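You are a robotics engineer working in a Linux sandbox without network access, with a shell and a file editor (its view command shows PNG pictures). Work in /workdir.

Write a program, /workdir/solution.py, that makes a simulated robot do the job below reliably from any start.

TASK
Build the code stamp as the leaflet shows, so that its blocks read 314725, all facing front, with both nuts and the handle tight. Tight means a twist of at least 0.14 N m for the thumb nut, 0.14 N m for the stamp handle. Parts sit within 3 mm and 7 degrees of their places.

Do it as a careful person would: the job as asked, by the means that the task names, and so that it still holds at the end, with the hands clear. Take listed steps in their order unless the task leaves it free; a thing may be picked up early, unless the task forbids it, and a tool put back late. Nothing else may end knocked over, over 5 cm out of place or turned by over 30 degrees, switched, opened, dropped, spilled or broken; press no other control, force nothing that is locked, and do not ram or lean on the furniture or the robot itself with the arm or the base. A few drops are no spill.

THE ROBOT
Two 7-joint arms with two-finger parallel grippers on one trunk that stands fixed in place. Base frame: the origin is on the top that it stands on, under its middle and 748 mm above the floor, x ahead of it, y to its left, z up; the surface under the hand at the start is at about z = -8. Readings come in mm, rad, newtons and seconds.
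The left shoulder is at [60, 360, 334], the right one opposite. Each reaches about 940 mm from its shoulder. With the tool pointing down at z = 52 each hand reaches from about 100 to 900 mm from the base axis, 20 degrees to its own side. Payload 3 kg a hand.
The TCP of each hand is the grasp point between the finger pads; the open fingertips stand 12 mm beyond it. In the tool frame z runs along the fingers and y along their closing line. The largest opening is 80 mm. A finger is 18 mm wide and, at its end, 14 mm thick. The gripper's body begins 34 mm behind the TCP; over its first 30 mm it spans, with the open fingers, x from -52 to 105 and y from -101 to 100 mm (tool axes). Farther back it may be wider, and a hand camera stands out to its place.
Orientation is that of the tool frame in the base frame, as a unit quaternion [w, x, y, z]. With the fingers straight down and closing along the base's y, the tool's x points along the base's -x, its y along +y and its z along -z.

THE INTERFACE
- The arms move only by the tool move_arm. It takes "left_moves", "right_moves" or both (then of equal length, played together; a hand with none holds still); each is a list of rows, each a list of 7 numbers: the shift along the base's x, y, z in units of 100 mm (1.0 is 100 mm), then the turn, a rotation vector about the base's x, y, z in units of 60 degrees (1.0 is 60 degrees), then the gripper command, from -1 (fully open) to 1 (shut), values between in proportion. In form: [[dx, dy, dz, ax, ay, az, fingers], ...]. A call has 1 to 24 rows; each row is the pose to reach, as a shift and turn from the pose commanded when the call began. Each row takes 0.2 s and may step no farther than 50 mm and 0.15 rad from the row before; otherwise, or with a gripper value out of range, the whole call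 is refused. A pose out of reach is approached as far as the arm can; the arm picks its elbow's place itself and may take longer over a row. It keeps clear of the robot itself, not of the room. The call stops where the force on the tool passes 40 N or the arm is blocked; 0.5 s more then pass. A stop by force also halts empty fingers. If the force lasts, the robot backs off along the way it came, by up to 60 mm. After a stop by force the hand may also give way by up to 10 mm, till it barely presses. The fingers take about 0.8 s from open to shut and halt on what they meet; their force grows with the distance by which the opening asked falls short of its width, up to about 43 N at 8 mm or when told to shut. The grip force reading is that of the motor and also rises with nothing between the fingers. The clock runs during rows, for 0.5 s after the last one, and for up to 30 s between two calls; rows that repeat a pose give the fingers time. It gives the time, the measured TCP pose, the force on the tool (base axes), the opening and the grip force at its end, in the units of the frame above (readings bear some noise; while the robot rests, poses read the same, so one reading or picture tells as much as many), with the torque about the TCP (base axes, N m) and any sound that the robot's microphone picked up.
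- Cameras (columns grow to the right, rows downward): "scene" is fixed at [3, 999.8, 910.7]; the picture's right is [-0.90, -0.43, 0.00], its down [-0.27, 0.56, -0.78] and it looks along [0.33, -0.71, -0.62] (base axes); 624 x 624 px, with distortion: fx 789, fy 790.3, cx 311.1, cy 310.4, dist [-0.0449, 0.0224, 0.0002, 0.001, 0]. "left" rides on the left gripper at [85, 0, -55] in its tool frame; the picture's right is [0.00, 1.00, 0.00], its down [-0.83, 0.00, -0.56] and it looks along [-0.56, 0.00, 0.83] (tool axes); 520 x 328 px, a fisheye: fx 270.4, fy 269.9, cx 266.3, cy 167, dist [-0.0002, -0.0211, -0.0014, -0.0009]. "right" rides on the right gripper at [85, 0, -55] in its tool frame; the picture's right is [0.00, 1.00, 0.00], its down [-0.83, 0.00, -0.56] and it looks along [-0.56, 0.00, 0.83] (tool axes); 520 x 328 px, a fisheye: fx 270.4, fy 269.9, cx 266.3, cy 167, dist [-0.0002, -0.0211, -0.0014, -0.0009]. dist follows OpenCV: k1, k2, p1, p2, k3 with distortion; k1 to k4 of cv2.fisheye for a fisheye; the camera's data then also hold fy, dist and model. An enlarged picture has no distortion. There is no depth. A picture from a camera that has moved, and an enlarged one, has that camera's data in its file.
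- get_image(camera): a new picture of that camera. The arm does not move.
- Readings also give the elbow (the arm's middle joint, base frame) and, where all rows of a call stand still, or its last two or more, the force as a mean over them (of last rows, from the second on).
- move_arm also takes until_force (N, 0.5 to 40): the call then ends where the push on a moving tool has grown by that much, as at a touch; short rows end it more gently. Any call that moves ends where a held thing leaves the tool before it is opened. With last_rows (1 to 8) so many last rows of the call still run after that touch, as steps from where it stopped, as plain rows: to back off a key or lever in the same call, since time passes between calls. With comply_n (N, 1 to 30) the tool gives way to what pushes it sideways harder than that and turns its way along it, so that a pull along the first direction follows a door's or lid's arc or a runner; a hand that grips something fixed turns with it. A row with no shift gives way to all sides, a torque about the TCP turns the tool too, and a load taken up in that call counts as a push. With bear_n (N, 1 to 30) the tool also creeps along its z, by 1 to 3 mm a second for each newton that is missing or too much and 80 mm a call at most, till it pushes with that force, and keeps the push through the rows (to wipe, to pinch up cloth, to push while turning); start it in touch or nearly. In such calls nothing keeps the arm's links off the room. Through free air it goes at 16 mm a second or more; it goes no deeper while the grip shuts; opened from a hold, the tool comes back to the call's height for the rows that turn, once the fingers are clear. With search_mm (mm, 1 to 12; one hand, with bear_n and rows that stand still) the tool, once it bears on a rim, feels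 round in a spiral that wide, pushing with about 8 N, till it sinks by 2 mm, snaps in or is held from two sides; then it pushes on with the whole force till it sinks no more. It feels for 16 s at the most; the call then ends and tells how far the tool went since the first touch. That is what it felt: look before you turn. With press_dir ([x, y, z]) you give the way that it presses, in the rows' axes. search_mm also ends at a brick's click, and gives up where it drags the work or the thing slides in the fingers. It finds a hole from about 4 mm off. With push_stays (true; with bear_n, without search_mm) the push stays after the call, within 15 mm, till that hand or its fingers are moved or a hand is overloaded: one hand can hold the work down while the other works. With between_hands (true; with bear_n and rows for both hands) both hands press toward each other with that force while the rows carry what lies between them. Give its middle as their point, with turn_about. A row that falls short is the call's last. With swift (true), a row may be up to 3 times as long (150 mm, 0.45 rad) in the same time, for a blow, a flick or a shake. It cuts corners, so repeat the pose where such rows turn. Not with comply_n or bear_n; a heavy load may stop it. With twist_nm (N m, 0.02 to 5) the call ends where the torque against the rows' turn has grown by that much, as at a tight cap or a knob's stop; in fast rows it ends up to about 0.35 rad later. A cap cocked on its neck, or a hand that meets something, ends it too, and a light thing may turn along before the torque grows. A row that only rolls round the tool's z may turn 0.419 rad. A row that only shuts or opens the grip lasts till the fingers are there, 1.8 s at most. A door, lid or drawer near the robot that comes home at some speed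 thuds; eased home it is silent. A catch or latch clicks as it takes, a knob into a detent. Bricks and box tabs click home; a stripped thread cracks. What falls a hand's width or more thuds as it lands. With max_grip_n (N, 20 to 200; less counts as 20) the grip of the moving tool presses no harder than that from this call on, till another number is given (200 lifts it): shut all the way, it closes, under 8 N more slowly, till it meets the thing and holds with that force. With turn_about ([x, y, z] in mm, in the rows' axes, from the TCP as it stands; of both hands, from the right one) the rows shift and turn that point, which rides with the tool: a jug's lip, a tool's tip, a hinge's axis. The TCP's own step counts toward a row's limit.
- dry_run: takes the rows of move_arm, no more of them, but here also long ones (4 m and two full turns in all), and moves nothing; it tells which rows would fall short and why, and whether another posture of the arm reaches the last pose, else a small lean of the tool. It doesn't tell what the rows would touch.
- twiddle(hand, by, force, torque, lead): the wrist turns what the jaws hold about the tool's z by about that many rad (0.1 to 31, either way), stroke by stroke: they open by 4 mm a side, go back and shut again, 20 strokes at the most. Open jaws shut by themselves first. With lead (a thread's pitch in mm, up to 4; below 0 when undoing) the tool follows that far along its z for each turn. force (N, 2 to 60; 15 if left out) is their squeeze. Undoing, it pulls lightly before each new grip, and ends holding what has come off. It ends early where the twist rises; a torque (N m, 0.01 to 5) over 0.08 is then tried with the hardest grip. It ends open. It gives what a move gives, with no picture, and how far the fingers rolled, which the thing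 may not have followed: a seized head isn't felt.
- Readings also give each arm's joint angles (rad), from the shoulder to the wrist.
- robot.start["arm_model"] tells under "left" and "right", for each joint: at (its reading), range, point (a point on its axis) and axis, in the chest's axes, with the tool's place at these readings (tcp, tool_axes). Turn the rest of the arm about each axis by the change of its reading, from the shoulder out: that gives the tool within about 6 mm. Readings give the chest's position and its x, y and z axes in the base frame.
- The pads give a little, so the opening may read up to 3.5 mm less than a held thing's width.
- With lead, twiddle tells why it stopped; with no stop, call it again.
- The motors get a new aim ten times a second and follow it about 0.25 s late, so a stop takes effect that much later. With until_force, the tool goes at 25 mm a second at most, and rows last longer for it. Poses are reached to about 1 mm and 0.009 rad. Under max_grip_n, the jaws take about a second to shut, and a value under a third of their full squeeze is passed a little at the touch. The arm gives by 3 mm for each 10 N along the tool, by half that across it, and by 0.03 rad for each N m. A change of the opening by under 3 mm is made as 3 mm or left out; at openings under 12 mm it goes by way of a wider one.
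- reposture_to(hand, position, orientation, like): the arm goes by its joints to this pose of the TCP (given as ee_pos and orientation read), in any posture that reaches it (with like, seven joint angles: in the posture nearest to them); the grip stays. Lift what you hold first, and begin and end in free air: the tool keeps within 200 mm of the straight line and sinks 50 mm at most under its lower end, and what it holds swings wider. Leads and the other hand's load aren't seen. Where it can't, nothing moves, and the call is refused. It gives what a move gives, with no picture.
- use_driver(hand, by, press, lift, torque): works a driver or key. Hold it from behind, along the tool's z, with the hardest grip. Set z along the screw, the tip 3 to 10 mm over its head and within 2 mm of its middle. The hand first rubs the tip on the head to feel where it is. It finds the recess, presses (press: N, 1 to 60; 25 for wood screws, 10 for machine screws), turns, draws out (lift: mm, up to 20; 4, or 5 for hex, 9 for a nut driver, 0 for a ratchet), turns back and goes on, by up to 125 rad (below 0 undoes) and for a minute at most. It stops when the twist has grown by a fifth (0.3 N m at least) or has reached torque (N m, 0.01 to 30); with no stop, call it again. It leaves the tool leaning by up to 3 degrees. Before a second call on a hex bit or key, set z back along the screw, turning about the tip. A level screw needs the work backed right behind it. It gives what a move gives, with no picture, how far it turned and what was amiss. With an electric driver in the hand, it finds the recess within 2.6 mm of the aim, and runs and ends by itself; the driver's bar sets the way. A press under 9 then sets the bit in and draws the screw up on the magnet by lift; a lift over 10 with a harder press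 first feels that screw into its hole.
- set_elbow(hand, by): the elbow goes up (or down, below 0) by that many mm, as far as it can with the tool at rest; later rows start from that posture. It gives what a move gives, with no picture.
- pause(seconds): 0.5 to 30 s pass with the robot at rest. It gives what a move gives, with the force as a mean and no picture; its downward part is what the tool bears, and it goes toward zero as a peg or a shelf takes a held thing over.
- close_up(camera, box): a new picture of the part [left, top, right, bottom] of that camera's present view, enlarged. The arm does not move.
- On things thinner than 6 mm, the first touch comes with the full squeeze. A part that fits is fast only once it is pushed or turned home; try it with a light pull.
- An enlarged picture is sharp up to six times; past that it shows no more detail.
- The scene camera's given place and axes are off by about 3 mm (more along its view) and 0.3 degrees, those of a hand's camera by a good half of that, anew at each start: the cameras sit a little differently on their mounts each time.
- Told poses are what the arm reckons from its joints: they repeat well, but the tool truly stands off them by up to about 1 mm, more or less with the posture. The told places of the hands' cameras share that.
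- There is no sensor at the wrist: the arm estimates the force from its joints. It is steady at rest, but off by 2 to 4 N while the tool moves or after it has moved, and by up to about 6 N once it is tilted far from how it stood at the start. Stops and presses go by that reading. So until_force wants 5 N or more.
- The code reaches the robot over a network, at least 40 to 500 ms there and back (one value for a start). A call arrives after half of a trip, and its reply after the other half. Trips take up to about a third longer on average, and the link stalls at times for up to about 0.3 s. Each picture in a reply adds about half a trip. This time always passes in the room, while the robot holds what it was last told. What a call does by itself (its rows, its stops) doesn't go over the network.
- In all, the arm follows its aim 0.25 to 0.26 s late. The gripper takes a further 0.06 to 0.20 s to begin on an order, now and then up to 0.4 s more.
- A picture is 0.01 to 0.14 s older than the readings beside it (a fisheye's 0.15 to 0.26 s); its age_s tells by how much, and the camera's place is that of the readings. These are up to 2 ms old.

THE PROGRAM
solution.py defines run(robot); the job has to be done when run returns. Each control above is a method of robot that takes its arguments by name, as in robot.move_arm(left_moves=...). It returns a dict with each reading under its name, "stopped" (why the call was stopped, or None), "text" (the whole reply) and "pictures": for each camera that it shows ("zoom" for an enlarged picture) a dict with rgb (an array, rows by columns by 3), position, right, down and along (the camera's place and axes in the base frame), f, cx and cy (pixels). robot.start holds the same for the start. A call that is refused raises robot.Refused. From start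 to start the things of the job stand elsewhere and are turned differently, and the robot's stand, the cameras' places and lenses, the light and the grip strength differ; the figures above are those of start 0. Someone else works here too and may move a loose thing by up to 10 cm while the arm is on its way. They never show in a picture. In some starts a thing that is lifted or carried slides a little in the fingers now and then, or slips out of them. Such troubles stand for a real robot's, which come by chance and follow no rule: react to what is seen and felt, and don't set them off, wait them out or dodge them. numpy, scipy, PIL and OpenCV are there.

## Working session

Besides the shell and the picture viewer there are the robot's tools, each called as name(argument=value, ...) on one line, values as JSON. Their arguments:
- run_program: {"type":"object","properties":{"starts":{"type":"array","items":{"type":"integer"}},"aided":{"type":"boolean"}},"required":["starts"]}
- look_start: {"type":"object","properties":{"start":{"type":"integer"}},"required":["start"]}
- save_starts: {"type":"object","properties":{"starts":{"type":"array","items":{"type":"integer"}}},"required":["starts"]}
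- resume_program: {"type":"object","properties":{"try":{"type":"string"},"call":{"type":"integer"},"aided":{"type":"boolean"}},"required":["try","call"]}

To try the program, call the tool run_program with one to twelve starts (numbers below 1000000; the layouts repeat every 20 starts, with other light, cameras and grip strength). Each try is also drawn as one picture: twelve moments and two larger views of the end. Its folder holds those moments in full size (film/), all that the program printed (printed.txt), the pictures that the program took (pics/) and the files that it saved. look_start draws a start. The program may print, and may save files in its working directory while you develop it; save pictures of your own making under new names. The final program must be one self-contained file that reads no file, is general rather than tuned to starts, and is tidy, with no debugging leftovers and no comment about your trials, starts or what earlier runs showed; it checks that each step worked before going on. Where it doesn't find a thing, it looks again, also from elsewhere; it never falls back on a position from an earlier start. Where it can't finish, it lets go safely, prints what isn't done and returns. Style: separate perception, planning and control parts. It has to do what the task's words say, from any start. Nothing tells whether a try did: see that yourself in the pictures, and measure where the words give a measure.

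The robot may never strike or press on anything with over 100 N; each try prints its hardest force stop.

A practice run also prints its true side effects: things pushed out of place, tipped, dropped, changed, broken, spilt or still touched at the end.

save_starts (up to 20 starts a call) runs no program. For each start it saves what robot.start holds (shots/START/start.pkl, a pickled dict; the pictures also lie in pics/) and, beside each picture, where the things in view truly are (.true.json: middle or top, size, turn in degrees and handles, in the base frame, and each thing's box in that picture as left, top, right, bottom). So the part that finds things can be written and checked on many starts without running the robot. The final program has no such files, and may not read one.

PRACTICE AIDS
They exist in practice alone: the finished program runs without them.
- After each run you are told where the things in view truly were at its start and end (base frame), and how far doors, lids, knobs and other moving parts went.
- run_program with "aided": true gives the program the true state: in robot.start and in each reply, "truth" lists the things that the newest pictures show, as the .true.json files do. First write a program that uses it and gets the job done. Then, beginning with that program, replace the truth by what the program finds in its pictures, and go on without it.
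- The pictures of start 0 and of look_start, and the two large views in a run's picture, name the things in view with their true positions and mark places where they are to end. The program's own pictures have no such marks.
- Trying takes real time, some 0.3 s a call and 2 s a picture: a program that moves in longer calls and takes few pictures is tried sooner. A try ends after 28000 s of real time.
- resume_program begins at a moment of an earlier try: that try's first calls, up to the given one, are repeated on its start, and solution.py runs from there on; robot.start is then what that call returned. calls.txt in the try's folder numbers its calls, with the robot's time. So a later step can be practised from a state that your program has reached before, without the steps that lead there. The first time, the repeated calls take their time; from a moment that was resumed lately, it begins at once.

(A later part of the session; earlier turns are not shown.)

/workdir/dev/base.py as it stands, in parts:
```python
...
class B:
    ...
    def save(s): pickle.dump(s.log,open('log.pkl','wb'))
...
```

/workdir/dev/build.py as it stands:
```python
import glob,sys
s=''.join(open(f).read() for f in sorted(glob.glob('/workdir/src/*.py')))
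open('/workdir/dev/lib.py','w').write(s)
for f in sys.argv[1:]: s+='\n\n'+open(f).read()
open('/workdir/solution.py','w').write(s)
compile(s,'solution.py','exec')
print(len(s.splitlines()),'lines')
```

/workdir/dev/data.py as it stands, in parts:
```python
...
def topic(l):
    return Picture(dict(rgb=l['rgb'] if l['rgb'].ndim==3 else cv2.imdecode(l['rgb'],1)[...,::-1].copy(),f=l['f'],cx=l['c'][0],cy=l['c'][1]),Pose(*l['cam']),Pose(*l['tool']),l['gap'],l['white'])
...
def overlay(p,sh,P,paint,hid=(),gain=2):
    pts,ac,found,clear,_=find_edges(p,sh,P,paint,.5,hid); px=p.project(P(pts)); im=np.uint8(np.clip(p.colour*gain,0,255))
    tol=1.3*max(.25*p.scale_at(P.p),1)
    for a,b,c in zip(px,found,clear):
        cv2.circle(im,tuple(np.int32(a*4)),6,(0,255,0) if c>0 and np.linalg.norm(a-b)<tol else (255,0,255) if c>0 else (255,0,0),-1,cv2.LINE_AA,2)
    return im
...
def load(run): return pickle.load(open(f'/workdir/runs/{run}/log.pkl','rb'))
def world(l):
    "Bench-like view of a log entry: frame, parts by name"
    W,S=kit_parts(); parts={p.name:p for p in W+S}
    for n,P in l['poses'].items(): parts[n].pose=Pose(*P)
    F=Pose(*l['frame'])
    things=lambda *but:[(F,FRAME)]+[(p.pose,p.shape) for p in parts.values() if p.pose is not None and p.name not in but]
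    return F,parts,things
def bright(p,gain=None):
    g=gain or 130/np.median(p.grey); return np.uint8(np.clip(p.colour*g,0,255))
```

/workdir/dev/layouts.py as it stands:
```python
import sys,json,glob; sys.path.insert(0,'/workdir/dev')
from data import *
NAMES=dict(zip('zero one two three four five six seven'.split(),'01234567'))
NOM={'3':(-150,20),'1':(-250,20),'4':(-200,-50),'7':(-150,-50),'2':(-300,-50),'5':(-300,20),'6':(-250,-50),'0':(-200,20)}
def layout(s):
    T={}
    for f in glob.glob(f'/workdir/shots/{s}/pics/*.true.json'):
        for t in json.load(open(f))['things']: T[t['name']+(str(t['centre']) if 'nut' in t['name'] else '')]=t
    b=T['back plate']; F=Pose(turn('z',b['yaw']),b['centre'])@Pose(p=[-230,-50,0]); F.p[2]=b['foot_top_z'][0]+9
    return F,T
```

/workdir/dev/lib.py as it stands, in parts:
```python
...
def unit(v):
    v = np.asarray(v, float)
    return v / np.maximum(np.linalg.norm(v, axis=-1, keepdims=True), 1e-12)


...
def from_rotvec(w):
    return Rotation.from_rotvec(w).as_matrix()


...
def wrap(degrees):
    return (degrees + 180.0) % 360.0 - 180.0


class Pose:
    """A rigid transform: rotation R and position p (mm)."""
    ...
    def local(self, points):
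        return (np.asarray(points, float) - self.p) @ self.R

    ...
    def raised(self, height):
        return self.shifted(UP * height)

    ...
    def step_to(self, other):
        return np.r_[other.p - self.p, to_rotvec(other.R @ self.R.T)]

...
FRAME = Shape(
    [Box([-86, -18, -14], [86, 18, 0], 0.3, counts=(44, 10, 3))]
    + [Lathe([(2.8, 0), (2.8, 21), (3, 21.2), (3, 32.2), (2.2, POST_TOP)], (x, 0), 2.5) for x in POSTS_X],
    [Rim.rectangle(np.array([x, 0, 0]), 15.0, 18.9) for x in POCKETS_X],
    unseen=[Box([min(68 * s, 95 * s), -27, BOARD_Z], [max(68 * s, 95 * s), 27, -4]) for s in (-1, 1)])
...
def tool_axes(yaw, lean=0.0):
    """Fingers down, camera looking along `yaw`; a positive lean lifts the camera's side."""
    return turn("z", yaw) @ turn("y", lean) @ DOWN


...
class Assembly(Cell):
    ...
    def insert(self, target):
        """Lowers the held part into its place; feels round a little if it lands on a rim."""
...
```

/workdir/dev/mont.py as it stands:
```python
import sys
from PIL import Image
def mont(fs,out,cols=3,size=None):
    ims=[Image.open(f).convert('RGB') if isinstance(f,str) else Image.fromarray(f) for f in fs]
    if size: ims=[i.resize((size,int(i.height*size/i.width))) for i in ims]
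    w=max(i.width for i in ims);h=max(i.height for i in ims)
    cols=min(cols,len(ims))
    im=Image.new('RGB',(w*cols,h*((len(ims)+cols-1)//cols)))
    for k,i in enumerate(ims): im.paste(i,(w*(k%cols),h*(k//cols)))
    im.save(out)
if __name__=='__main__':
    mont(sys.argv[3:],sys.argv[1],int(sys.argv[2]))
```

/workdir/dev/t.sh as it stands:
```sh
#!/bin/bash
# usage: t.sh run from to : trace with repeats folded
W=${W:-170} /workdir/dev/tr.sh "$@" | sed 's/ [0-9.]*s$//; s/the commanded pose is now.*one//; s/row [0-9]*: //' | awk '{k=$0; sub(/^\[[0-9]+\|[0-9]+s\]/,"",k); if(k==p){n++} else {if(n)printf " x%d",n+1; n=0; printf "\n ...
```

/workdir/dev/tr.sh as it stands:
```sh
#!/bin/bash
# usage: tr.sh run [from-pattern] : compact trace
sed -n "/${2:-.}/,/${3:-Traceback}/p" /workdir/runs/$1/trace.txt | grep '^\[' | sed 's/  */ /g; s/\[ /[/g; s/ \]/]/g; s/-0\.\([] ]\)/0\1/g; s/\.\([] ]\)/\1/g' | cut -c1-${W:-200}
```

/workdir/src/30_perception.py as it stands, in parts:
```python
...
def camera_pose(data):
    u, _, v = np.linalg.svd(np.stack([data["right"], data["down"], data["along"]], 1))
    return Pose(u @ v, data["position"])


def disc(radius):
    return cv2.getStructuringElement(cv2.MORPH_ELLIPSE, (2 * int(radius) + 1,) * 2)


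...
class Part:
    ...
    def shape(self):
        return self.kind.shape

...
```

```bash
cd /workdir && echo "### 69"; dev/t.sh 035_start69 "install left thumb" | head -48; echo "### 77"; dev/t.sh 035_start77 "install block 2" | grep -v " dry " | head -14;  dev/t.sh 035_start77 "tighten right" | head -14; echo "### 70"; dev/t.sh 035_start70 "install back" | grep -v " dry "| head -52
```

```text
### 69

[299|449s] ===== 8 install left thumb nut
[307|458s] measure#55 left thumb nut [159.4 -39.9 -11.3][-0.2 0 -166.4] q0.93
[309|458s] dry joint 4 at its end (1 is at the shoulder) x11
[324|458s] plan left j[0.2 1] final=True cost1.5 w26 pick-60.0,[0 0 0] place-103.0,[0 0 0] target[-74 0 30.5][0 0 150]
[329|469s] remeasure#56 [159.6 -39.6 -11.8][-0.1 -0.3 -166.4] d[0.3 -0.2 -0.6] q0.96
[334|479s] move_arm 0 stopped in row 5 (left hand): the held thing left the tool; the commanded pose is now [146.7 -31.8 75.7][179.9 0 -139.1] 0.0
[334|479s] SETBACK the left arm was stopped: stopped in row 5 (left hand): the held thing left the tool; 
[340|485s] survey #57 [147 -32] b nut[219 -40 -12]t1 b nut[180 -41 -12]t3 andle[297 -40 15]t3 ock 6[-250 -49 -3]t1 ock 0[-200 21 -2]t0
[348|498s] measure#59 left thumb nut [219.5 -40.1 -11.5][-0.1 -0.2 150.8] q0.94
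[350|498s] plan left j[0.6 0.7] final=True cost2.3 w26 pick-102.0,[0 -15 0] place-163.0,[0 -15 0] target[-74 0 30.5][0 0 90]
[355|506s] remeasure#60 [219.1 -40.1 -11.4][0.3 -0.5 150.8] d[0 0.4 0.1] q0.95
[357|512s] SETBACK it isn't between the fingers
[364|520s] survey #61 [217 -40] b nut[178 -41 -7]t90 b nut[249 33 -12]t1 andle[296 -41 15]t2 ock 6[-250 -49 -3]t1 ock 0[-200 21 -2]t0
[372|532s] measure#63 left thumb nut [178.2 -41.4 -6.4][90.6 -0.2 89.9] q0.76
[374|532s] plan left j[0.2 1] final=False cost20.0 w26 pick-103.0,[0 0 0] place-100.0,[0 0 0] target[120 75 -6][90.1 -0.2 93.2]
[379|541s] remeasure#64 [178.7 -41.4 -6.7][91.3 -0.2 89.8] d[-0.1 -0.5 -0.3] q0.78
[384|551s] move_arm 0 stopped in row 6 (left hand): the held thing left the tool; the commanded pose is now [167.1 -7.8 80][180 -0.4 -179.3] 0.0
[384|551s] SETBACK the left arm was stopped: stopped in row 6 (left hand): the held thing left the tool; 
[390|558s] survey #65 [167 -8] b nut[249 33 -12]t1 b nut[190 -38 -13]t4 andle[297 -40 15]t3 ock 6[-250 -49 -3]t1 ock 0[-200 21 -2]t0
[398|569s] measure#67 left thumb nut [249 33.1 -10.9][-0.2 -0.1 161.8] q0.93
[400|569s] plan left j[-1 2.3] final=True cost1.2 w26 pick-106.0,[0 0 0] place-88.0,[0 0 0] target[-74 0 30.5][0 0 180]
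[405|575s] remeasure#68 [249.3 33.1 -11.4][-0.1 -0.5 161.8] d[-0.1 -0.3 -0.5] q0.95
[412|589s] measure_seat #69 [0 0.2 0.1][0 0 -0.2]
[416|593s] measure_held#70 d[-0.3 -0.4 -0.4][0.1 -0.3 0] q0.92 gap25.1
[418|598s] feel short 9.0 [0.3 -0.3 9] F[-0.6 0 1.1] gap25.1 gf42.3
[421|600s] measure_on_axis#71 [-73.9 0.3 37.5][0.1 -0.1 -180] q0.96
[422|663s] twiddle 15.1 None ['fingers rolled: 15.08', 'strokes: 7'] [-74.7 0 44.2][-179.6 1.1 -130] 40.2
[424|664s] measure_on_axis#72 [-74.4 0.6 35.1][0.3 -0.2 180] q0.96
[425|730s] twiddle 15.1 None ['fingers rolled: 15.08', 'strokes: 7'] [-74.9 0.4 46.6][-178.8 0.6 -93.9] 39.7
[427|731s] measure_on_axis#73 [-74.7 0.2 32.8][0.4 -0.1 180] q0.95
[428|778s] twiddle 9.2 the arm has no room for the strokes ['fingers rolled: 3.351', 'strokes: 7'] [-74.9 -0.3 46.1][178.8 -0.5 76.2] 24.6
[430|779s] measure_on_axis#74 [-74.7 0 31.8][0 -0.1 180] q0.94
[433|782s] remeasure#75 [-74.3 0 32.5][-0.7 -0.1 -180] d[0 -0.4 0.7] q0.95
[433|782s] SETBACK it isn't seen in its place
[434|782s] dry joint 3, 7 at its end (1 is at the shoulder) x2
[435|782s] SETBACK there is no clear way for the arm
[436|782s] dry joint 3, 7 at its end (1 is at the shoulder) x2
[437|782s] SETBACK there is no clear way for the arm
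[438|782s] dry joint 3, 7 at its end (1 is at the shoulder) x2
[439|782s] SETBACK there is no clear way for the arm
[440|782s] dry joint 3, 7 at its end (1 is at the shoulder) x2
[441|782s] SETBACK there is no clear way for the arm
[442|782s] dry joint 3, 7 at its end (1 is at the shoulder) x2
[443|782s] SETBACK there is no clear way for the arm
[444|782s] dry joint 3, 7 at its end (1 is at the shoulder) x2
[445|782s] SETBACK there is no clear way for the arm
[445|782s] END Traceback (most recent call last):
### 77

[211|297s] ===== 5 install block 2
[216|303s] survey #39 [11 1] plate[228 50 -2]t1 b nut[204 -32 -14]t1 b nut[160 -40 -13]t1 andle[294 -40 14]t1
[221|310s] survey #40 [0 0] ock 5[-318 27 -10]t93 plate[228 50 -2]t1 b nut[160 -39 -13]t7 b nut[204 -33 -14]t2 andle[294 -40 14]t1
[224|320s] raise_elbow right [-2.531 0.635 2.744 1.85 -0.25 1.876 0.202]
[229|326s] survey #41 [0 -110] ock 2[-84 8 -10]t91 ock 5[-318 27 -10]t93 plate[228 50 -2]t1 b nut[159 -42 -13]t3 andle[294 -40 14]t1
[232|335s] raise_elbow left [-0.429 -0.567 0.206 1.852 0.113 1.85 -0.223]
[241|346s] measure#43 block 2 [-84.3 10.1 -11.2][-108.6 -89.6 18.7] q0.00
[246|355s] survey #44 [0 120] ock 5[-318 27 -10]t93 plate[228 50 -2]t1 b nut[159 -42 -13]t3 andle[294 -40 14]t1
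[249|364s] raise_elbow right [-2.601 0.616 2.777 1.848 -0.218 1.873 0.168]
[254|371s] survey #45 [240 0] ock 5[-318 27 -10]t93 plate[228 50 -2]t1 b nut[202 -33 -13]t0 b nut[158 -40 -14]t0 andle[293 -40 15]t1
[257|382s] raise_elbow left [-0.457 -0.572 0.218 1.852 0.127 1.852 -0.237]
[263|390s] survey #46 [-240 0] ock 2[-301 -50 -3]t3 ock 5[-301 20 -3]t2 plate[228 50 -2]t1 b nut[202 -33 -13]t0 b nut[158 -40 -14]t0 andle[293 -40 15]t1 ock 6[-253 -49 -3
[267|401s] SETBACK the right arm was stopped: fell short

[711|1276s] ===== 10 tighten right thumb nut
[717|1283s] remeasure#117 [74.9 0.8 31][0.2 0.8 0] d[0.2 -0.6 -0.4] q0.97
[719|1316s] twiddle 8.8 None ['fingers rolled: 8.796', 'strokes: 4'] [73.7 0.7 37][179.9 0.3 20.7] 38.8
[723|1326s] move_arm 0 stopped in row 13 (left hand): the torque grew by the amount asked; the commanded pos [74.4 0.4 37.6][180 -0.1 129.7] 24.5
[724|1331s] move_arm 0 None [74 0.1 37.5][-179.9 0.1 76] 24.5
[727|1333s] measure_on_axis#118 [74.1 0.5 29.5][0.3 -0.1 0] q0.96
[728|1335s] ===== 11 tighten left thumb nut
[729|1335s] dry joint 1, 6, 7 at its end (1 is at the shoulder) x2
[730|1335s] SETBACK there is no clear way for the arm
[731|1335s] dry joint 1, 6, 7 at its end (1 is at the shoulder) x2
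[732|1335s] SETBACK there is no clear way for the arm
[733|1335s] dry joint 1, 6, 7 at its end (1 is at the shoulder) x2
[734|1335s] SETBACK there is no clear way for the arm
### 70

[289|394s] ===== 7 install back plate
[292|399s] raise_elbow right [-0.422 -0.571 0.201 1.855 0.115 1.847 -0.227]
[301|410s] measure#53 back plate [231.5 50.8 2.4][-0.1 -0.1 -180] q0.50
[303|410s] plan left j[-1.5 2.5] final=True cost0.0 w28 pick-87.0,[0 0 0] place-87.0,[0 0 0] target[0 0 23][0 0 180]
[308|429s] remeasure#54 [232.3 51.1 -1][0.2 -0.2 -180] d[0.4 -0.8 -3.4] q0.93
[308|429s] SETBACK it isn't where it was
[316|437s] measure#56 back plate [231.4 50.5 2.7][-0.1 -0.1 -179.9] q0.43
[318|437s] plan left j[-1.5 2.5] final=True cost0.0 w28 pick-87.0,[0 0 0] place-87.0,[0 0 0] target[0 0 23][0 0 180]
[323|456s] remeasure#57 [232.4 51.3 -1.1][0.1 -0.3 180] d[0.8 -1 -3.9] q0.93
[323|456s] SETBACK it isn't where it was
[331|464s] measure#59 back plate [231.2 50.9 2.5][-0.1 -0.1 -180] q0.45
[333|464s] plan left j[-1.4 2.4] final=True cost0.0 w28 pick-87.0,[0 0 0] place-87.0,[0 0 0] target[0 0 23][0 0 180]
[338|482s] remeasure#60 [232.5 51.1 -1.2][0.1 -0.2 -180] d[0.3 -1.3 -3.7] q0.92
[338|482s] SETBACK it isn't where it was
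[346|490s] measure#62 back plate [231.2 50.7 1.9][-0.1 -0.1 -180] q0.46
[348|490s] plan left j[-1.4 2.4] final=True cost0.0 w28 pick-87.0,[0 0 0] place-87.0,[0 0 0] target[0 0 23][0 0 180]
[353|508s] remeasure#63 [232.3 51.2 -0.9][0 -0.1 -180] d[0.5 -1.1 -2.9] q0.92
[353|508s] SETBACK it isn't where it was
[361|516s] measure#65 back plate [231.7 50.5 1.6][-9.6 -0.9 -179.7] q0.59
[363|516s] plan left j[-1.4 2.4] final=True cost2.8 w28 pick-87.0,[10 1 0] place-87.0,[0 0 0] target[0 0 23][0 0 180]
[368|534s] remeasure#66 [232.3 50.8 -0.6][-1.3 -0.1 -180] d[0.3 -0.6 -2.2] q0.92
[375|546s] SETBACK the frame isn't where it was
[378|550s] move_arm 0 stopped in row 5 (left hand): the held thing left the tool; the commanded pose is now [1 74.6 33.8][-179.6 0.1 -180] 0.0
[385|558s] survey #68 [0 45] plate[-2 74 -3]t5 b nut[163 -37 -12]t1 b nut[223 -37 -12]t2 andle[-85 -9 16]t3 ock 6[-250 -49 -2]t3 ock 0[-199 22 -3]t0
[393|568s] measure#70 back plate [1 76.3 -8.6][-0.1 -0.1 -179.9] q0.57
[395|568s] plan left j[-1.4 2.2] final=True cost1.0 w28 pick-87.0,[0 0 0] place-87.0,[0 0 0] target[0 0 23][0 0 180]
[400|588s] remeasure#71 [1.3 76.1 -10.2][0.3 -0.4 -180] d[-0.1 -0.3 -1.6] q0.78
[405|596s] move_arm 0 stopped in row 4 (left hand): the held thing left the tool; the commanded pose is now [1.3 74.8 60.2][179.9 0.1 -179.8] 0.0
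[405|596s] SETBACK the left arm was stopped: stopped in row 4 (left hand): the held thing left the tool; 
[412|604s] survey #72 [1 75] plate[-2 77 -3]t6 b nut[163 -37 -12]t1 b nut[223 -37 -12]t1 andle[300 -37 16]t1 ock 6[-250 -49 -2]t3 ock 0[-198 24 -3]t0
[420|615s] measure#74 back plate [1.4 78.1 -10.7][-16.3 0.2 -179.5] q0.66
[420|615s] SETBACK the left hand finds no way to move it
[423|624s] raise_elbow left [-2.599 0.618 2.777 1.85 -0.218 1.866 0.169]
[431|634s] measure#76 back plate [-1.9 76.1 -11][-0.1 -0.1 -179.4] q0.91
[433|634s] plan right j[0 0.9] final=True cost1.0 w28 pick93.0,[0 0 0] place93.0,[0 0 0] target[0 0 23][0 0 180]
[438|642s] remeasure#77 [-1.8 76.2 -10.6][-0.1 0.2 -179.5] d[0.1 -0.1 0.4] q0.92
[445|653s] measure_seat #78 [0.1 0.1 -0.1][0 0 -0.1]
[449|656s] measure_held#79 d[0.1 -0.7 0.1][0 0.1 -0.1] q0.78 gap26.9
[451|664s] feel short 2.4 [0.6 -0.4 2.3] F[-0.2 -0.2 2] gap26.9 gf35.9
[455|667s] remeasure#80 [0.8 0.5 22.4][0.3 -0.2 -179.8] d[0 -0.3 -0.9] q0.84
[455|667s] ===== 8 install left thumb nut
[458|674s] raise_elbow right [-0.374 -0.565 0.175 1.857 0.093 1.84 -0.199]
[467|684s] measure#82 left thumb nut [160.3 -38.1 -7.5][0.1 0.1 -16.1] q0.48
[469|684s] plan left j[-1.3 2.5] final=True cost0.0 w26 pick-119.0,[0 0 0] place-72.0,[0 0 0] target[-74 0 30.5][0 0 30]
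[474|693s] remeasure#83 [162.2 -40 -11.6][-0.3 0.4 -16.1] d[-1.8 -2 -4.1] q0.96
[474|693s] SETBACK it isn't where it was
[482|701s] measure#85 left thumb nut [159.3 -38.5 -5.9][0.1 0 29.6] q0.43
[484|701s] plan left j[-1.3 2.5] final=True cost0.0 w26 pick-118.0,[0 0 0] place-87.0,[0 0 0] target[-74 0 30.5][0 0 60]
[489|710s] remeasure#86 [162.8 -40 -11.5][0.1 0.5 29.6] d[-1.3 -3.5 -5.6] q0.96
[489|710s] SETBACK it isn't where it was
[497|718s] measure#88 left thumb nut [159.7 -38 -6.9][0.1 0.1 -0.8] q0.48
```

```bash
cd /workdir && echo "### 71"; dev/t.sh 035_start71 "install block 3" "install block 1"| head -22;  dev/t.sh 035_start71 "install block 5" | head -16; echo "### 76"; dev/t.sh 035_start76 "install block 2" "install block 5" | head -24;  dev/t.sh 035_start76 "install right" | head -12; echo; grep -h calibrate runs/035_start70/trace.txt; for s in 62 65 67 68 69 70 71 76 77 79; do echo -n "$s: "; grep -o "plan [a-z]* j\[[^]]*\]" runs/035_start$s/trace.txt | sed 's/plan \(.\)[a-z]* j\[ *[-0-9.]* */\1/; s/ *\]//' | tr '\n' ' '; echo; done
```

```text
### 71

[71|132s] ===== 1 install block 3
[79|153s] measure#13 block 3 [-150.1 19.7 -2.6][0.1 0 -0.1] q0.71
[81|153s] plan right j[0 1] final=True cost0.0 w24 pick87.0,[0 0 0] place87.0,[0 0 0] target[-50 0 -0.9][0 0 0]
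[86|162s] remeasure#14 [-150.2 19.7 -2.8][0 0.3 0.1] d[0.1 0.1 -0.2] q0.93
[91|173s] move_arm 0 stopped in row 8 (right hand): the held thing left the tool; the commanded pose is no [-67.3 41.7 92.3][-179.9 0.3 -0.1] 0.0
[91|173s] SETBACK the right arm was stopped: stopped in row 8 (right hand): the held thing left the tool; 
[97|181s] survey #15 [-67 42] ock 3[164 -39 -7]t90 ock 4[-201 -50 -4]t3 ock 7[-150 -50 -3]t3 ock 2[-301 -51 -4]t2 plate[231 49 -1]t1 b nut[220 -40 -13]t1 b nut[-116 39 -6
[100|194s] raise_elbow right [-2.672 0.6 2.813 1.85 -0.188 1.862 0.134]
[109|209s] measure#17 block 3 [161.4 -40.6 -18.3][1.7 10.8 -2.2] q0.28
[114|220s] survey #18 [0 0] ock 3[-107 33 -3]t1 ock 4[-199 -50 -3]t2 ock 7[-150 -50 -4]t1 ock 2[-301 -51 -4]t2 b nut[221 -41 -12]t3 b nut[160 -41 -11]t2 andle[-82 -14 16]
[122|240s] measure#20 block 3 [-107.2 34 -3.1][0.1 0 0.3] q0.82
[124|240s] plan left j[-0.3 1.1] final=False cost2.2 w17 pick-3.0,[0 5 0] place-0.0,[0 5 0] target[-180 110 -2.9][0.1 0 2.9]
[129|254s] remeasure#21 [-107.4 34 -2.9][1.1 -0.1 0] d[0 0.2 0.2] q0.86
[136|267s] measure_held#22 d[0.3 0.7 -0.5][-0.6 0 0.2] q0.82 gap16.3
[138|273s] feel short 0.5 [0.1 -0.2 0.5] F[0.4 -0.5 3] gap16.3 gf39.0
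[148|286s] measure#24 block 3 [-179.9 109.8 -3.4][0.1 0 3] q0.84
[150|286s] plan left j[-0.4 1] final=False cost2.0 w17 pick0.0,[0 -5 0] place-20.0,[0 -5 0] target[-180 110 -2.9][0 0 -17.1]
[155|298s] remeasure#25 [-180 109.8 -3.2][1.1 -0.1 2.8] d[0 0.1 0.2] q0.87
[162|311s] measure_held#26 d[-0.4 -0.1 0.2][-0.5 -0.1 0] q0.79 gap16.3
[164|316s] feel short 0.8 [-0.2 -0.1 0.7] F[-1 -0.4 3.5] gap16.3 gf38.7
[174|329s] measure#28 block 3 [-179.6 109.8 -2.7][0.1 0 -17.5] q0.80

[439|776s] ===== 6 install block 5
[442|784s] raise_elbow right [-0.665 -0.607 0.339 1.852 0.195 1.861 -0.326]
[447|791s] survey #74 [30 0] plate[225 48 0]t2 b nut[221 -41 -12]t2 b nut[160 -41 -12]t1 andle[-82 -16 17]t2 ock 6[-252 -49 -3]t4
[452|802s] survey #75 [0 0] plate[224 48 0]t2 b nut[160 -41 -12]t2 b nut[46 6 -6]t90 ock 6[-252 -49 -3]t4 ock 0[-200 20 -3]t0
[457|814s] survey #76 [0 -110] plate[224 48 0]t2 b nut[159 -41 -12]t1 b nut[219 -41 -12]t1 ock 6[-252 -49 -3]t4 ock 0[-200 20 -3]t0
[462|825s] survey #77 [0 120] plate[228 41 0]t1 b nut[161 -41 -12]t1 b nut[217 -41 -12]t2 ock 6[-252 -49 -3]t4 ock 0[-200 20 -3]t0
[467|835s] survey #78 [240 0] plate[230 49 0]t1 b nut[219 -41 -12]t1 b nut[160 -41 -13]t1 andle[297 -41 14]t2 ock 6[-252 -49 -3]t4 ock 0[-200 20 -3]t0
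[472|847s] survey #79 [240 -110] plate[230 49 0]t1 b nut[161 -42 -14]t9 b nut[220 -41 -12]t1 andle[296 -42 15]t1 ock 6[-252 -49 -3]t4 ock 0[-200 20 -3]t0
[477|858s] survey #80 [240 120] b nut[221 -42 -13]t2 b nut[160 -42 -12]t2 andle[296 -42 15]t1 ock 6[-252 -49 -3]t4 ock 0[-200 20 -3]t0
[481|871s] raise_elbow left [-2.735 0.59 2.85 1.852 -0.169 1.857 0.115]
[486|880s] survey #81 [-240 0] ock 5[-322 20 -3]t1 b nut[221 -42 -13]t2 b nut[160 -42 -12]t2 andle[296 -42 15]t1 ock 0[-201 21 -3]t0
[494|896s] measure#83 block 5 [-321.5 20.7 -2.3][0.1 -0.1 89.5] q0.68
[496|896s] plan right j[-1.5 2.5] final=True cost1.0 w24 pick-3.0,[0 0 0] place87.0,[0 0 0] target[50 0 -0.9][0 0 0]
[501|908s] remeasure#84 [-321.5 21.4 -2.3][0 1.4 -90.3] d[0.6 0 -0.1] q0.93
[503|914s] SETBACK it isn't between the fingers
### 76

[205|323s] ===== 5 install block 2
[213|332s] measure#38 block 2 [-301 -49.8 -2.6][0.1 0.1 -0.2] q0.72
[215|332s] plan right j[0.8 0.6] final=True cost0.1 w24 pick79.0,[0 0 0] place79.0,[0 0 0] target[30 0 -0.9][0 0 0]
[220|340s] remeasure#39 [-301.1 -49.9 -2][0.1 0.6 0.1] d[-0.1 0.1 0.6] q0.90
[225|349s] move_arm 0 stopped in row 5 (right hand): the held thing left the tool; the commanded pose is no [-277 -36.7 93.4][-180 0.2 0] 0.0
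[225|349s] SETBACK the right arm was stopped: stopped in row 5 (right hand): the held thing left the tool; 
[231|356s] survey #40 [-277 -37] ock 2[-301 -49 -3]t4 ock 5[-301 20 -3]t2 plate[229 49 -1]t1 b nut[160 -39 -13]t6 b nut[220 -41 -12]t1 andle[296 -41 14]t1 ock 6[-253 -50 
[239|368s] measure#42 block 2 [-301.2 -49.8 -2.4][-0.1 -0.1 180] q0.65
[241|368s] plan right j[0.8 0.6] final=True cost0.1 w24 pick79.0,[0 0 0] place79.0,[0 0 0] target[30 0 -0.9][0 0 0]
[246|376s] remeasure#43 [-301.1 -49.8 -2.6][0.2 0.4 0] d[0 0 -0.1] q0.89
[253|390s] measure_seat #44 [-0.1 -0.3 0][0 0 0.1]
[257|394s] measure_held#45 d[-0.1 -0.1 -0.1][0 -0.2 -0.1] q0.82 gap23.3
[259|402s] feel short 1.7 [0 0.5 1.6] F[0.1 -1.7 0.6] gap23.3 gf37.1
[263|406s] remeasure#46 [30.1 -0.1 -0.7][0.2 0.6 0] d[-0.2 -0.5 0.6] q0.98
[263|406s] ===== 6 install block 5

[425|797s] ===== 9 install right thumb nut
[434|811s] measure#78 right thumb nut [142.8 -92.1 -11.2][-0.1 -0.2 148.4] q0.92
[436|811s] plan left j[0.6 0.7] final=True cost0.0 w26 pick-117.0,[0 0 0] place-86.0,[0 0 0] target[74 0 30.5][0 0 180]
[441|818s] remeasure#79 [143.1 -92 -12][-0.1 -0.4 148.4] d[0 -0.3 -0.8] q0.95
[448|830s] SETBACK the frame isn't where it was
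[455|837s] measure_held#81 d[-0.3 0.2 -0.5][0 -0.2 0] q0.79 gap24.7
[457|842s] feel short 1.6 [0.2 0.4 1.5] F[-1.7 2.3 4.5] gap24.7 gf37.6
[467|854s] measure#83 right thumb nut [119.8 75.1 -11.1][0 -0.2 110.5] q0.93
[469|854s] plan left j[0.5 0.6] final=True cost0.1 w26 pick-110.0,[0 0 0] place-131.0,[0 0 0] target[74 0 30.5][0 0 90]
[474|862s] remeasure#84 [120 74.8 -11.3][0.3 -0.2 110.5] d[-0.4 -0.2 -0.2] q0.96
[481|873s] measure_seat #85 [-1.6 -0.4 0][0 0 0.1]

[29|40s]  calibrate left [318.9  60.8  23.4][  0.4  -0.5 -87.4] mount[ 0.89  1.37 -3.53] 1.6s
[60|88s]  calibrate right [315.7  62.   23.1][ -0.1  -0.  -87.3] mount[-0.34  2.32 -2.29] 1.5s
62: r0.9 r0.8 r0.9 l0.7 l0.7 l0.4 l0.7 l0.7 l0.6 l0.7 l0.7 l0.7 
65: r0.8 r0.8 r0.8 r0.9 r0.9 r0.7 r0.6 l0.8 l0.8 l0.7 l0.7 
67: r0.8 r0.7 r1. r0.9 r0.9 r0.8 r0.8 r0.8 l0.9 l1.3 l2.5 
68: r2.5 r2.9 r2.5 r2.4 r0.8 r0.7 r0.4 l0.8 l0.9 l0.4 l0.9 
69: r0.9 r0.8 r1. r0.8 r1. r0.8 l0.9 l1. l0.7 l1. l2.3 
70: r0.7 r0.6 r0.3 r0.7 r0.8 r0.6 r0.2 l2.5 l2.5 l2.4 l2.4 l2.4 l2.2 r0.9 l2.5 l2.5 l2.5 l2.3 l2.5 l2.5 
71: r1. l1.1 l1. l0.9 l1. l1. l1. l1. r2.5 r2.5 r2.4 r2.5 r2.5 
76: r0.9 r0.8 r0.9 r0.9 r0.6 r0.6 r0.5 l0.7 l0.5 l0.5 l0.9 l0.7 l0.6 l0.8 
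77: r0.8 r0.9 r0.9 r0.9 l-2. l-1.2 r0.6 l-0.1 l0.2 l0.4 
79: r0.9 r0.8 r0.9 r0.9 r0.8 r0.8 l0.7 l0.9 l2.5 r0. l2.3 
```

```bash
cd /workdir && cat > dev/kin.py <<'E'
import sys,pickle; sys.path.insert(0,'/workdir/dev')
from data import *
MD=pickle.load(open('/workdir/shots/0/start.pkl','rb'))['arm_model']['right']
def fk(q):
    T=Pose()
    for a,p,ax,v in zip(MD['at'],MD['point'],MD['axis'],q):
        R=from_rotvec(unit(ax)*(v-a)); T=T@Pose(R,p-R@np.array(p))
    u,_,vt=np.linalg.svd(np.array(MD['tool_axes']).T)
    return (T@Pose(u@vt,MD['tcp'])).raised(334)
W=np.r_[[1e-3]*3,[.3]*3]
def ik(T,q,fix=None):
    q=np.array(q,float)
    for _ in range(30):
        P=fk(q); J=np.stack([P.step_to(fk(q+1e-5*e))/1e-5*W for e in np.eye(7)],1)
        if fix is not None: J[:,fix]=0
        d=np.linalg.pinv(J,1e-4)@(P.step_to(T)*W); q+=d*min(1,.3/np.abs(d).max())
        if np.abs(d).max()<1e-5: break
    return q
if __name__=='__main__':
    for r in (300,380,450,520,600,700,780):
        T=Pose(tool_axes(45),[60+r,-360,100]); q0=ik(T,[0,.1,0,2,0,1,0],2); qs=[q0]
        for j3 in np.arange(.1,1.6,.1): q=qs[-1].copy(); q[2]=j3; qs.append(ik(T,q,2))
        o=[]
        for a,b in ((5,0),(10,0),(15,0),(10,5),(15,10)):
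            d=fk((qs[a]+qs[b])/2).p-T.p; o.append(f"{a}>{b}:{np.hypot(*d[:2]):.0f},{d[2]:.0f}")
        print(r,q0.round(2),qs[10].round(2)[[0,1,4]],*o)
E
python3 dev/kin.py
```

```text
300 [-0.   -0.14  0.    3.03 -0.    0.25 -0.79] [-0.81 -0.21  0.62] 5>0:1,1 10>0:6,7 15>0:21,40 10>5:2,2 15>10:4,11
380 [ 0.    0.04  0.    2.79 -0.    0.31 -0.79] [-1.05  0.08 -0.21] 5>0:0,-1 10>0:3,-4 15>0:291,-123 10>5:1,-2 15>10:157,-49
450 [ 0.    0.18  0.    2.57  0.    0.39 -0.79] [-1.1   0.38 -0.69] 5>0:2,-3 10>0:15,-25 15>0:212,-143 10>5:7,-10 15>10:72,-41
520 [ 0.    0.32  0.    2.33  0.    0.49 -0.79] [-1.04  0.62 -0.86] 5>0:3,-7 10>0:28,-43 15>0:190,-151 10>5:11,-16 15>10:48,-31
600 [ 0.    0.5  -0.    2.03  0.    0.62 -0.79] [-0.93  0.85 -0.94] 5>0:5,-10 10>0:38,-56 15>0:169,-150 10>5:14,-19 15>10:35,-22
700 [ 0.    0.75  0.    1.58  0.    0.82 -0.79] [-0.74  1.09 -0.99] 5>0:7,-13 10>0:43,-59 15>0:139,-129 10>5:15,-17 15>10:24,-12
780 [ 0.    1.05  0.    1.02  0.    1.07 -0.79] [-0.48  1.31 -1.01] 5>0:7,-12 10>0:36,-45 15>0:99,-85 10>5:11,-10 15>10:15,-5
```

```bash
cd /workdir && dev/t.sh 035_start71 "^.503" | head -9; cat > /tmp/v.py <<'E'
import sys; sys.path.insert(0,'dev')
from data import *
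from PIL import Image
pad=lambda i:cv2.copyMakeBorder(i,0,520-i.shape[0],0,520-i.shape[1],0)
A=load('035_start71'); B=load('035_start76'); C=load('035_start77')
ims=[bright(topic(l)) for l in (A[11],C[11],A[85],A[86])]
for k in (80,85):
    F,parts,things=world(B[k]); q=topic(B[k]); ims.append(overlay(q,FRAME,F,None,things()[1:],130/np.median(q.grey)))
ims=[pad(i) for i in ims]
Image.fromarray(np.vstack([np.hstack(ims[:3]),np.hstack(ims[3:])])).save('/tmp/a.png')
E
python3 /tmp/v.py
```

```text
[503|914s] SETBACK it isn't between the fingers
[510|925s] survey #85 [-300 21] ock 5[-346 110 -9]t90 b nut[221 -42 -13]t2 b nut[160 -42 -12]t2 andle[296 -42 15]t1 ock 0[-201 21 -3]t0
[518|941s] measure#87 block 5 [-346.5 111 -9.7][171.9 -88.7 -120.6] q0.58
[518|941s] SETBACK the right hand finds no way to move it
[522|956s] raise_elbow right [-0.499 -0.578 0.243 1.852 0.14 1.852 -0.258]
[530|969s] measure#89 block 5 [-346.1 111.4 -9.4][144.2 -89.8 -92.8] q0.69
[530|969s] SETBACK the left hand finds no way to move it
[533|977s] raise_elbow left [-2.634 0.609 2.794 1.85 -0.204 1.869 0.157]
```

View /tmp/a.png

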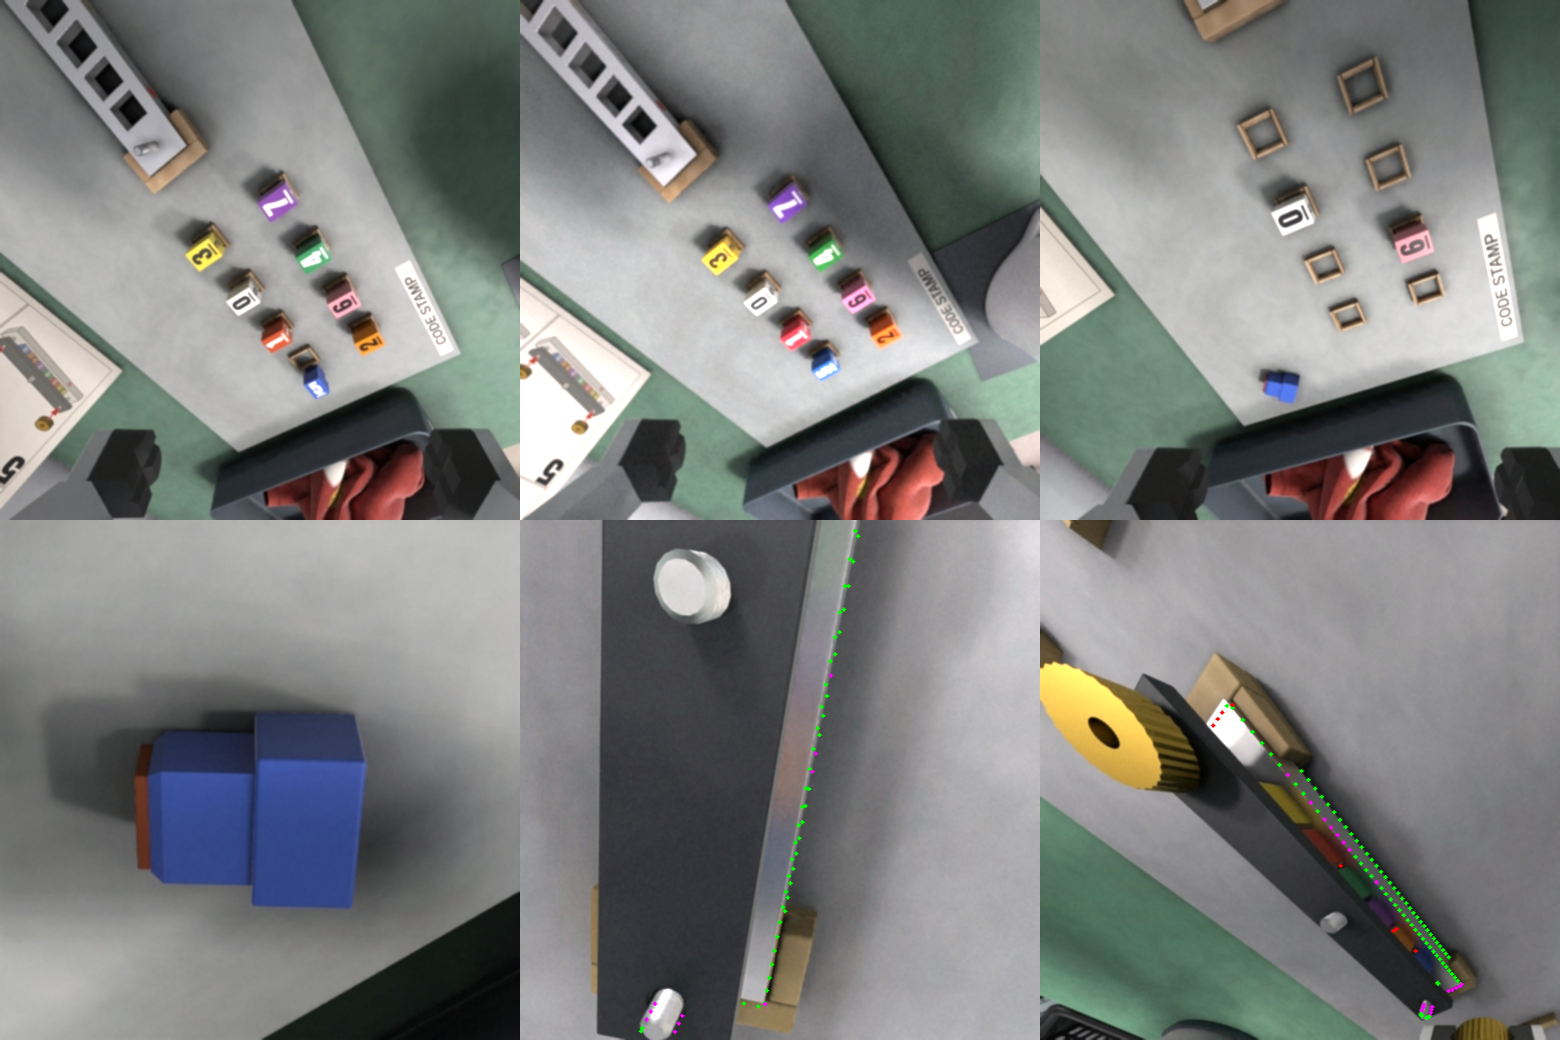

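```bash
cd /workdir && cat > /tmp/v.py <<'E'
import sys; sys.path.insert(0,'dev')
from layouts import *
g=np.stack(np.meshgrid(np.arange(-560,-400,10),np.arange(-60,260,10),np.arange(35,130,5),indexing='ij'),-1).astype(float); votes=np.zeros(g.shape[:3]); n=np.zeros(g.shape[:3])
for s in range(20):
    F,T=layout(s); d=pickle.load(open(f'shots/{s}/start.pkl','rb'))['pictures']['scene']
    hsv=cv2.cvtColor(np.float32(d['rgb']),cv2.COLOR_RGB2HSV); m=cv2.dilate(np.uint8((np.abs(wrap(hsv[...,0]))<25)&(hsv[...,1]>.35)),disc(2))
    L=camera_pose(d).local(F(g)); px=(d['f']*L[...,:2]/L[...,2:]+[d['cx'],d['cy']]).astype(int); ok=((px>=0)&(px<624)).all(-1); px=px.clip(0,623)
    hit=m[px[...,1],px[...,0]]*ok
    if hit.sum()>50: votes+=hit; n+=ok
inn=(votes>.8*n)&(n>3); print(n.max())
for i in range(16): print(int(g[i,0,0,0]),int((g[i,...,2]*inn[i]).max()),end=' | ')
E
python3 /tmp/v.py; echo; python3 dev/build.py; python3 dev/ptest.py 0 '035_*'; grep "survey #11" runs/035_start77/trace.txt | sed 's/  */ /g'
```

```text
20.0
-560 70 | -550 80 | -540 80 | -530 95 | -520 95 | -510 90 | -500 90 | -490 90 | -480 95 | -470 95 | -460 85 | -450 65 | -440 45 | -430 0 | -420 0 | -410 0 | 
1930 lines
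62 3:82 1:74 4:71 7:74 2:80 5:71 B:69 L:99 R:93!e82 H:90 6:57!e7 0:67
65 3:85 1:78 4:66 7:69 2:69 5:66 B:77 L:84 R:78 H:90 6:81 0:63
67 3:82 1:68 4:68 7:69 2:85 5:74 B:58!e8 L:100 R:79 H:88 6:MISS 0:MISS
68 3:85 1:76 4:79 7:76 2:85 5:70 B:83 L:100 R:94 H:89 6:77 0:64
69 3:91 1:72 4:71 7:73 2:77 5:73 B:91 L:99 R:87 H:89 6:74 0:69
70 3:81 1:75 4:71 7:81 2:78 5:65 B:74 L:97 R:85 H:87 6:75 0:67
71 3:85 1:63 4:70 7:69 2:74 5:75 B:80 L:88 R:69 H:90 6:MISS 0:68
76 3:83 1:65 4:74!e5 7:74 2:73!e5 5:65 B:67 L:99 R:90 H:87 6:52!e11 0:64
77 3:91 1:83 4:73 7:78 2:79 5:77 B:77 L:94 R:76 H:90 6:74 0:62
79 3:92 1:59 4:81 7:75 2:82 5:76 B:76!e8 L:96 R:74 H:89 6:MISS 0:66
[70|107s] survey #11 [-240 0] ock 3[-150 19 -2]t1 ock 1[-250 20 -3]t1 ock 4[-205 -47 -3]t174 ock 7[-150 -50 -4]t1 ock 2[-300 -50 -3]t2 ock 5[-301 20 -3]t1 plate[228 50 -2]t1 b nut[205 -31 -14]t1 b nut[160 -39 -13]t0 andle[294 -40 15]t1 ock 6[-250 -51 -3]t3 ock 0[-199 19 -3]t0 9.2s
```

```bash
cd /workdir && wc -l src/*.py dev/*.py && ls runs | tail -5
```

```text
    20 src/00_header.py
   260 src/10_geometry.py
   134 src/20_models.py
   599 src/30_perception.py
   257 src/40_planning.py
   143 src/50_control.py
   517 src/60_job.py
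    40 dev/base.py
     7 dev/build.py
    38 dev/collect.py
    26 dev/collect2.py
    50 dev/data.py
    63 dev/dims.py
     7 dev/ed.py
    31 dev/geo.py
     5 dev/hdr.py
    23 dev/hues.py
    26 dev/kin.py
    10 dev/layouts.py
  1930 dev/lib.py
    95 dev/mech.py
    12 dev/mont.py
    32 dev/parkmap.py
    27 dev/plantest.py
    41 dev/ptest.py
    22 dev/reach.py
     8 dev/resume.py
    15 dev/side.py
    23 dev/t_measure.py
   108 dev/trace.py
  4569 total
035_start70
035_start71
035_start76
035_start77
035_start79
```

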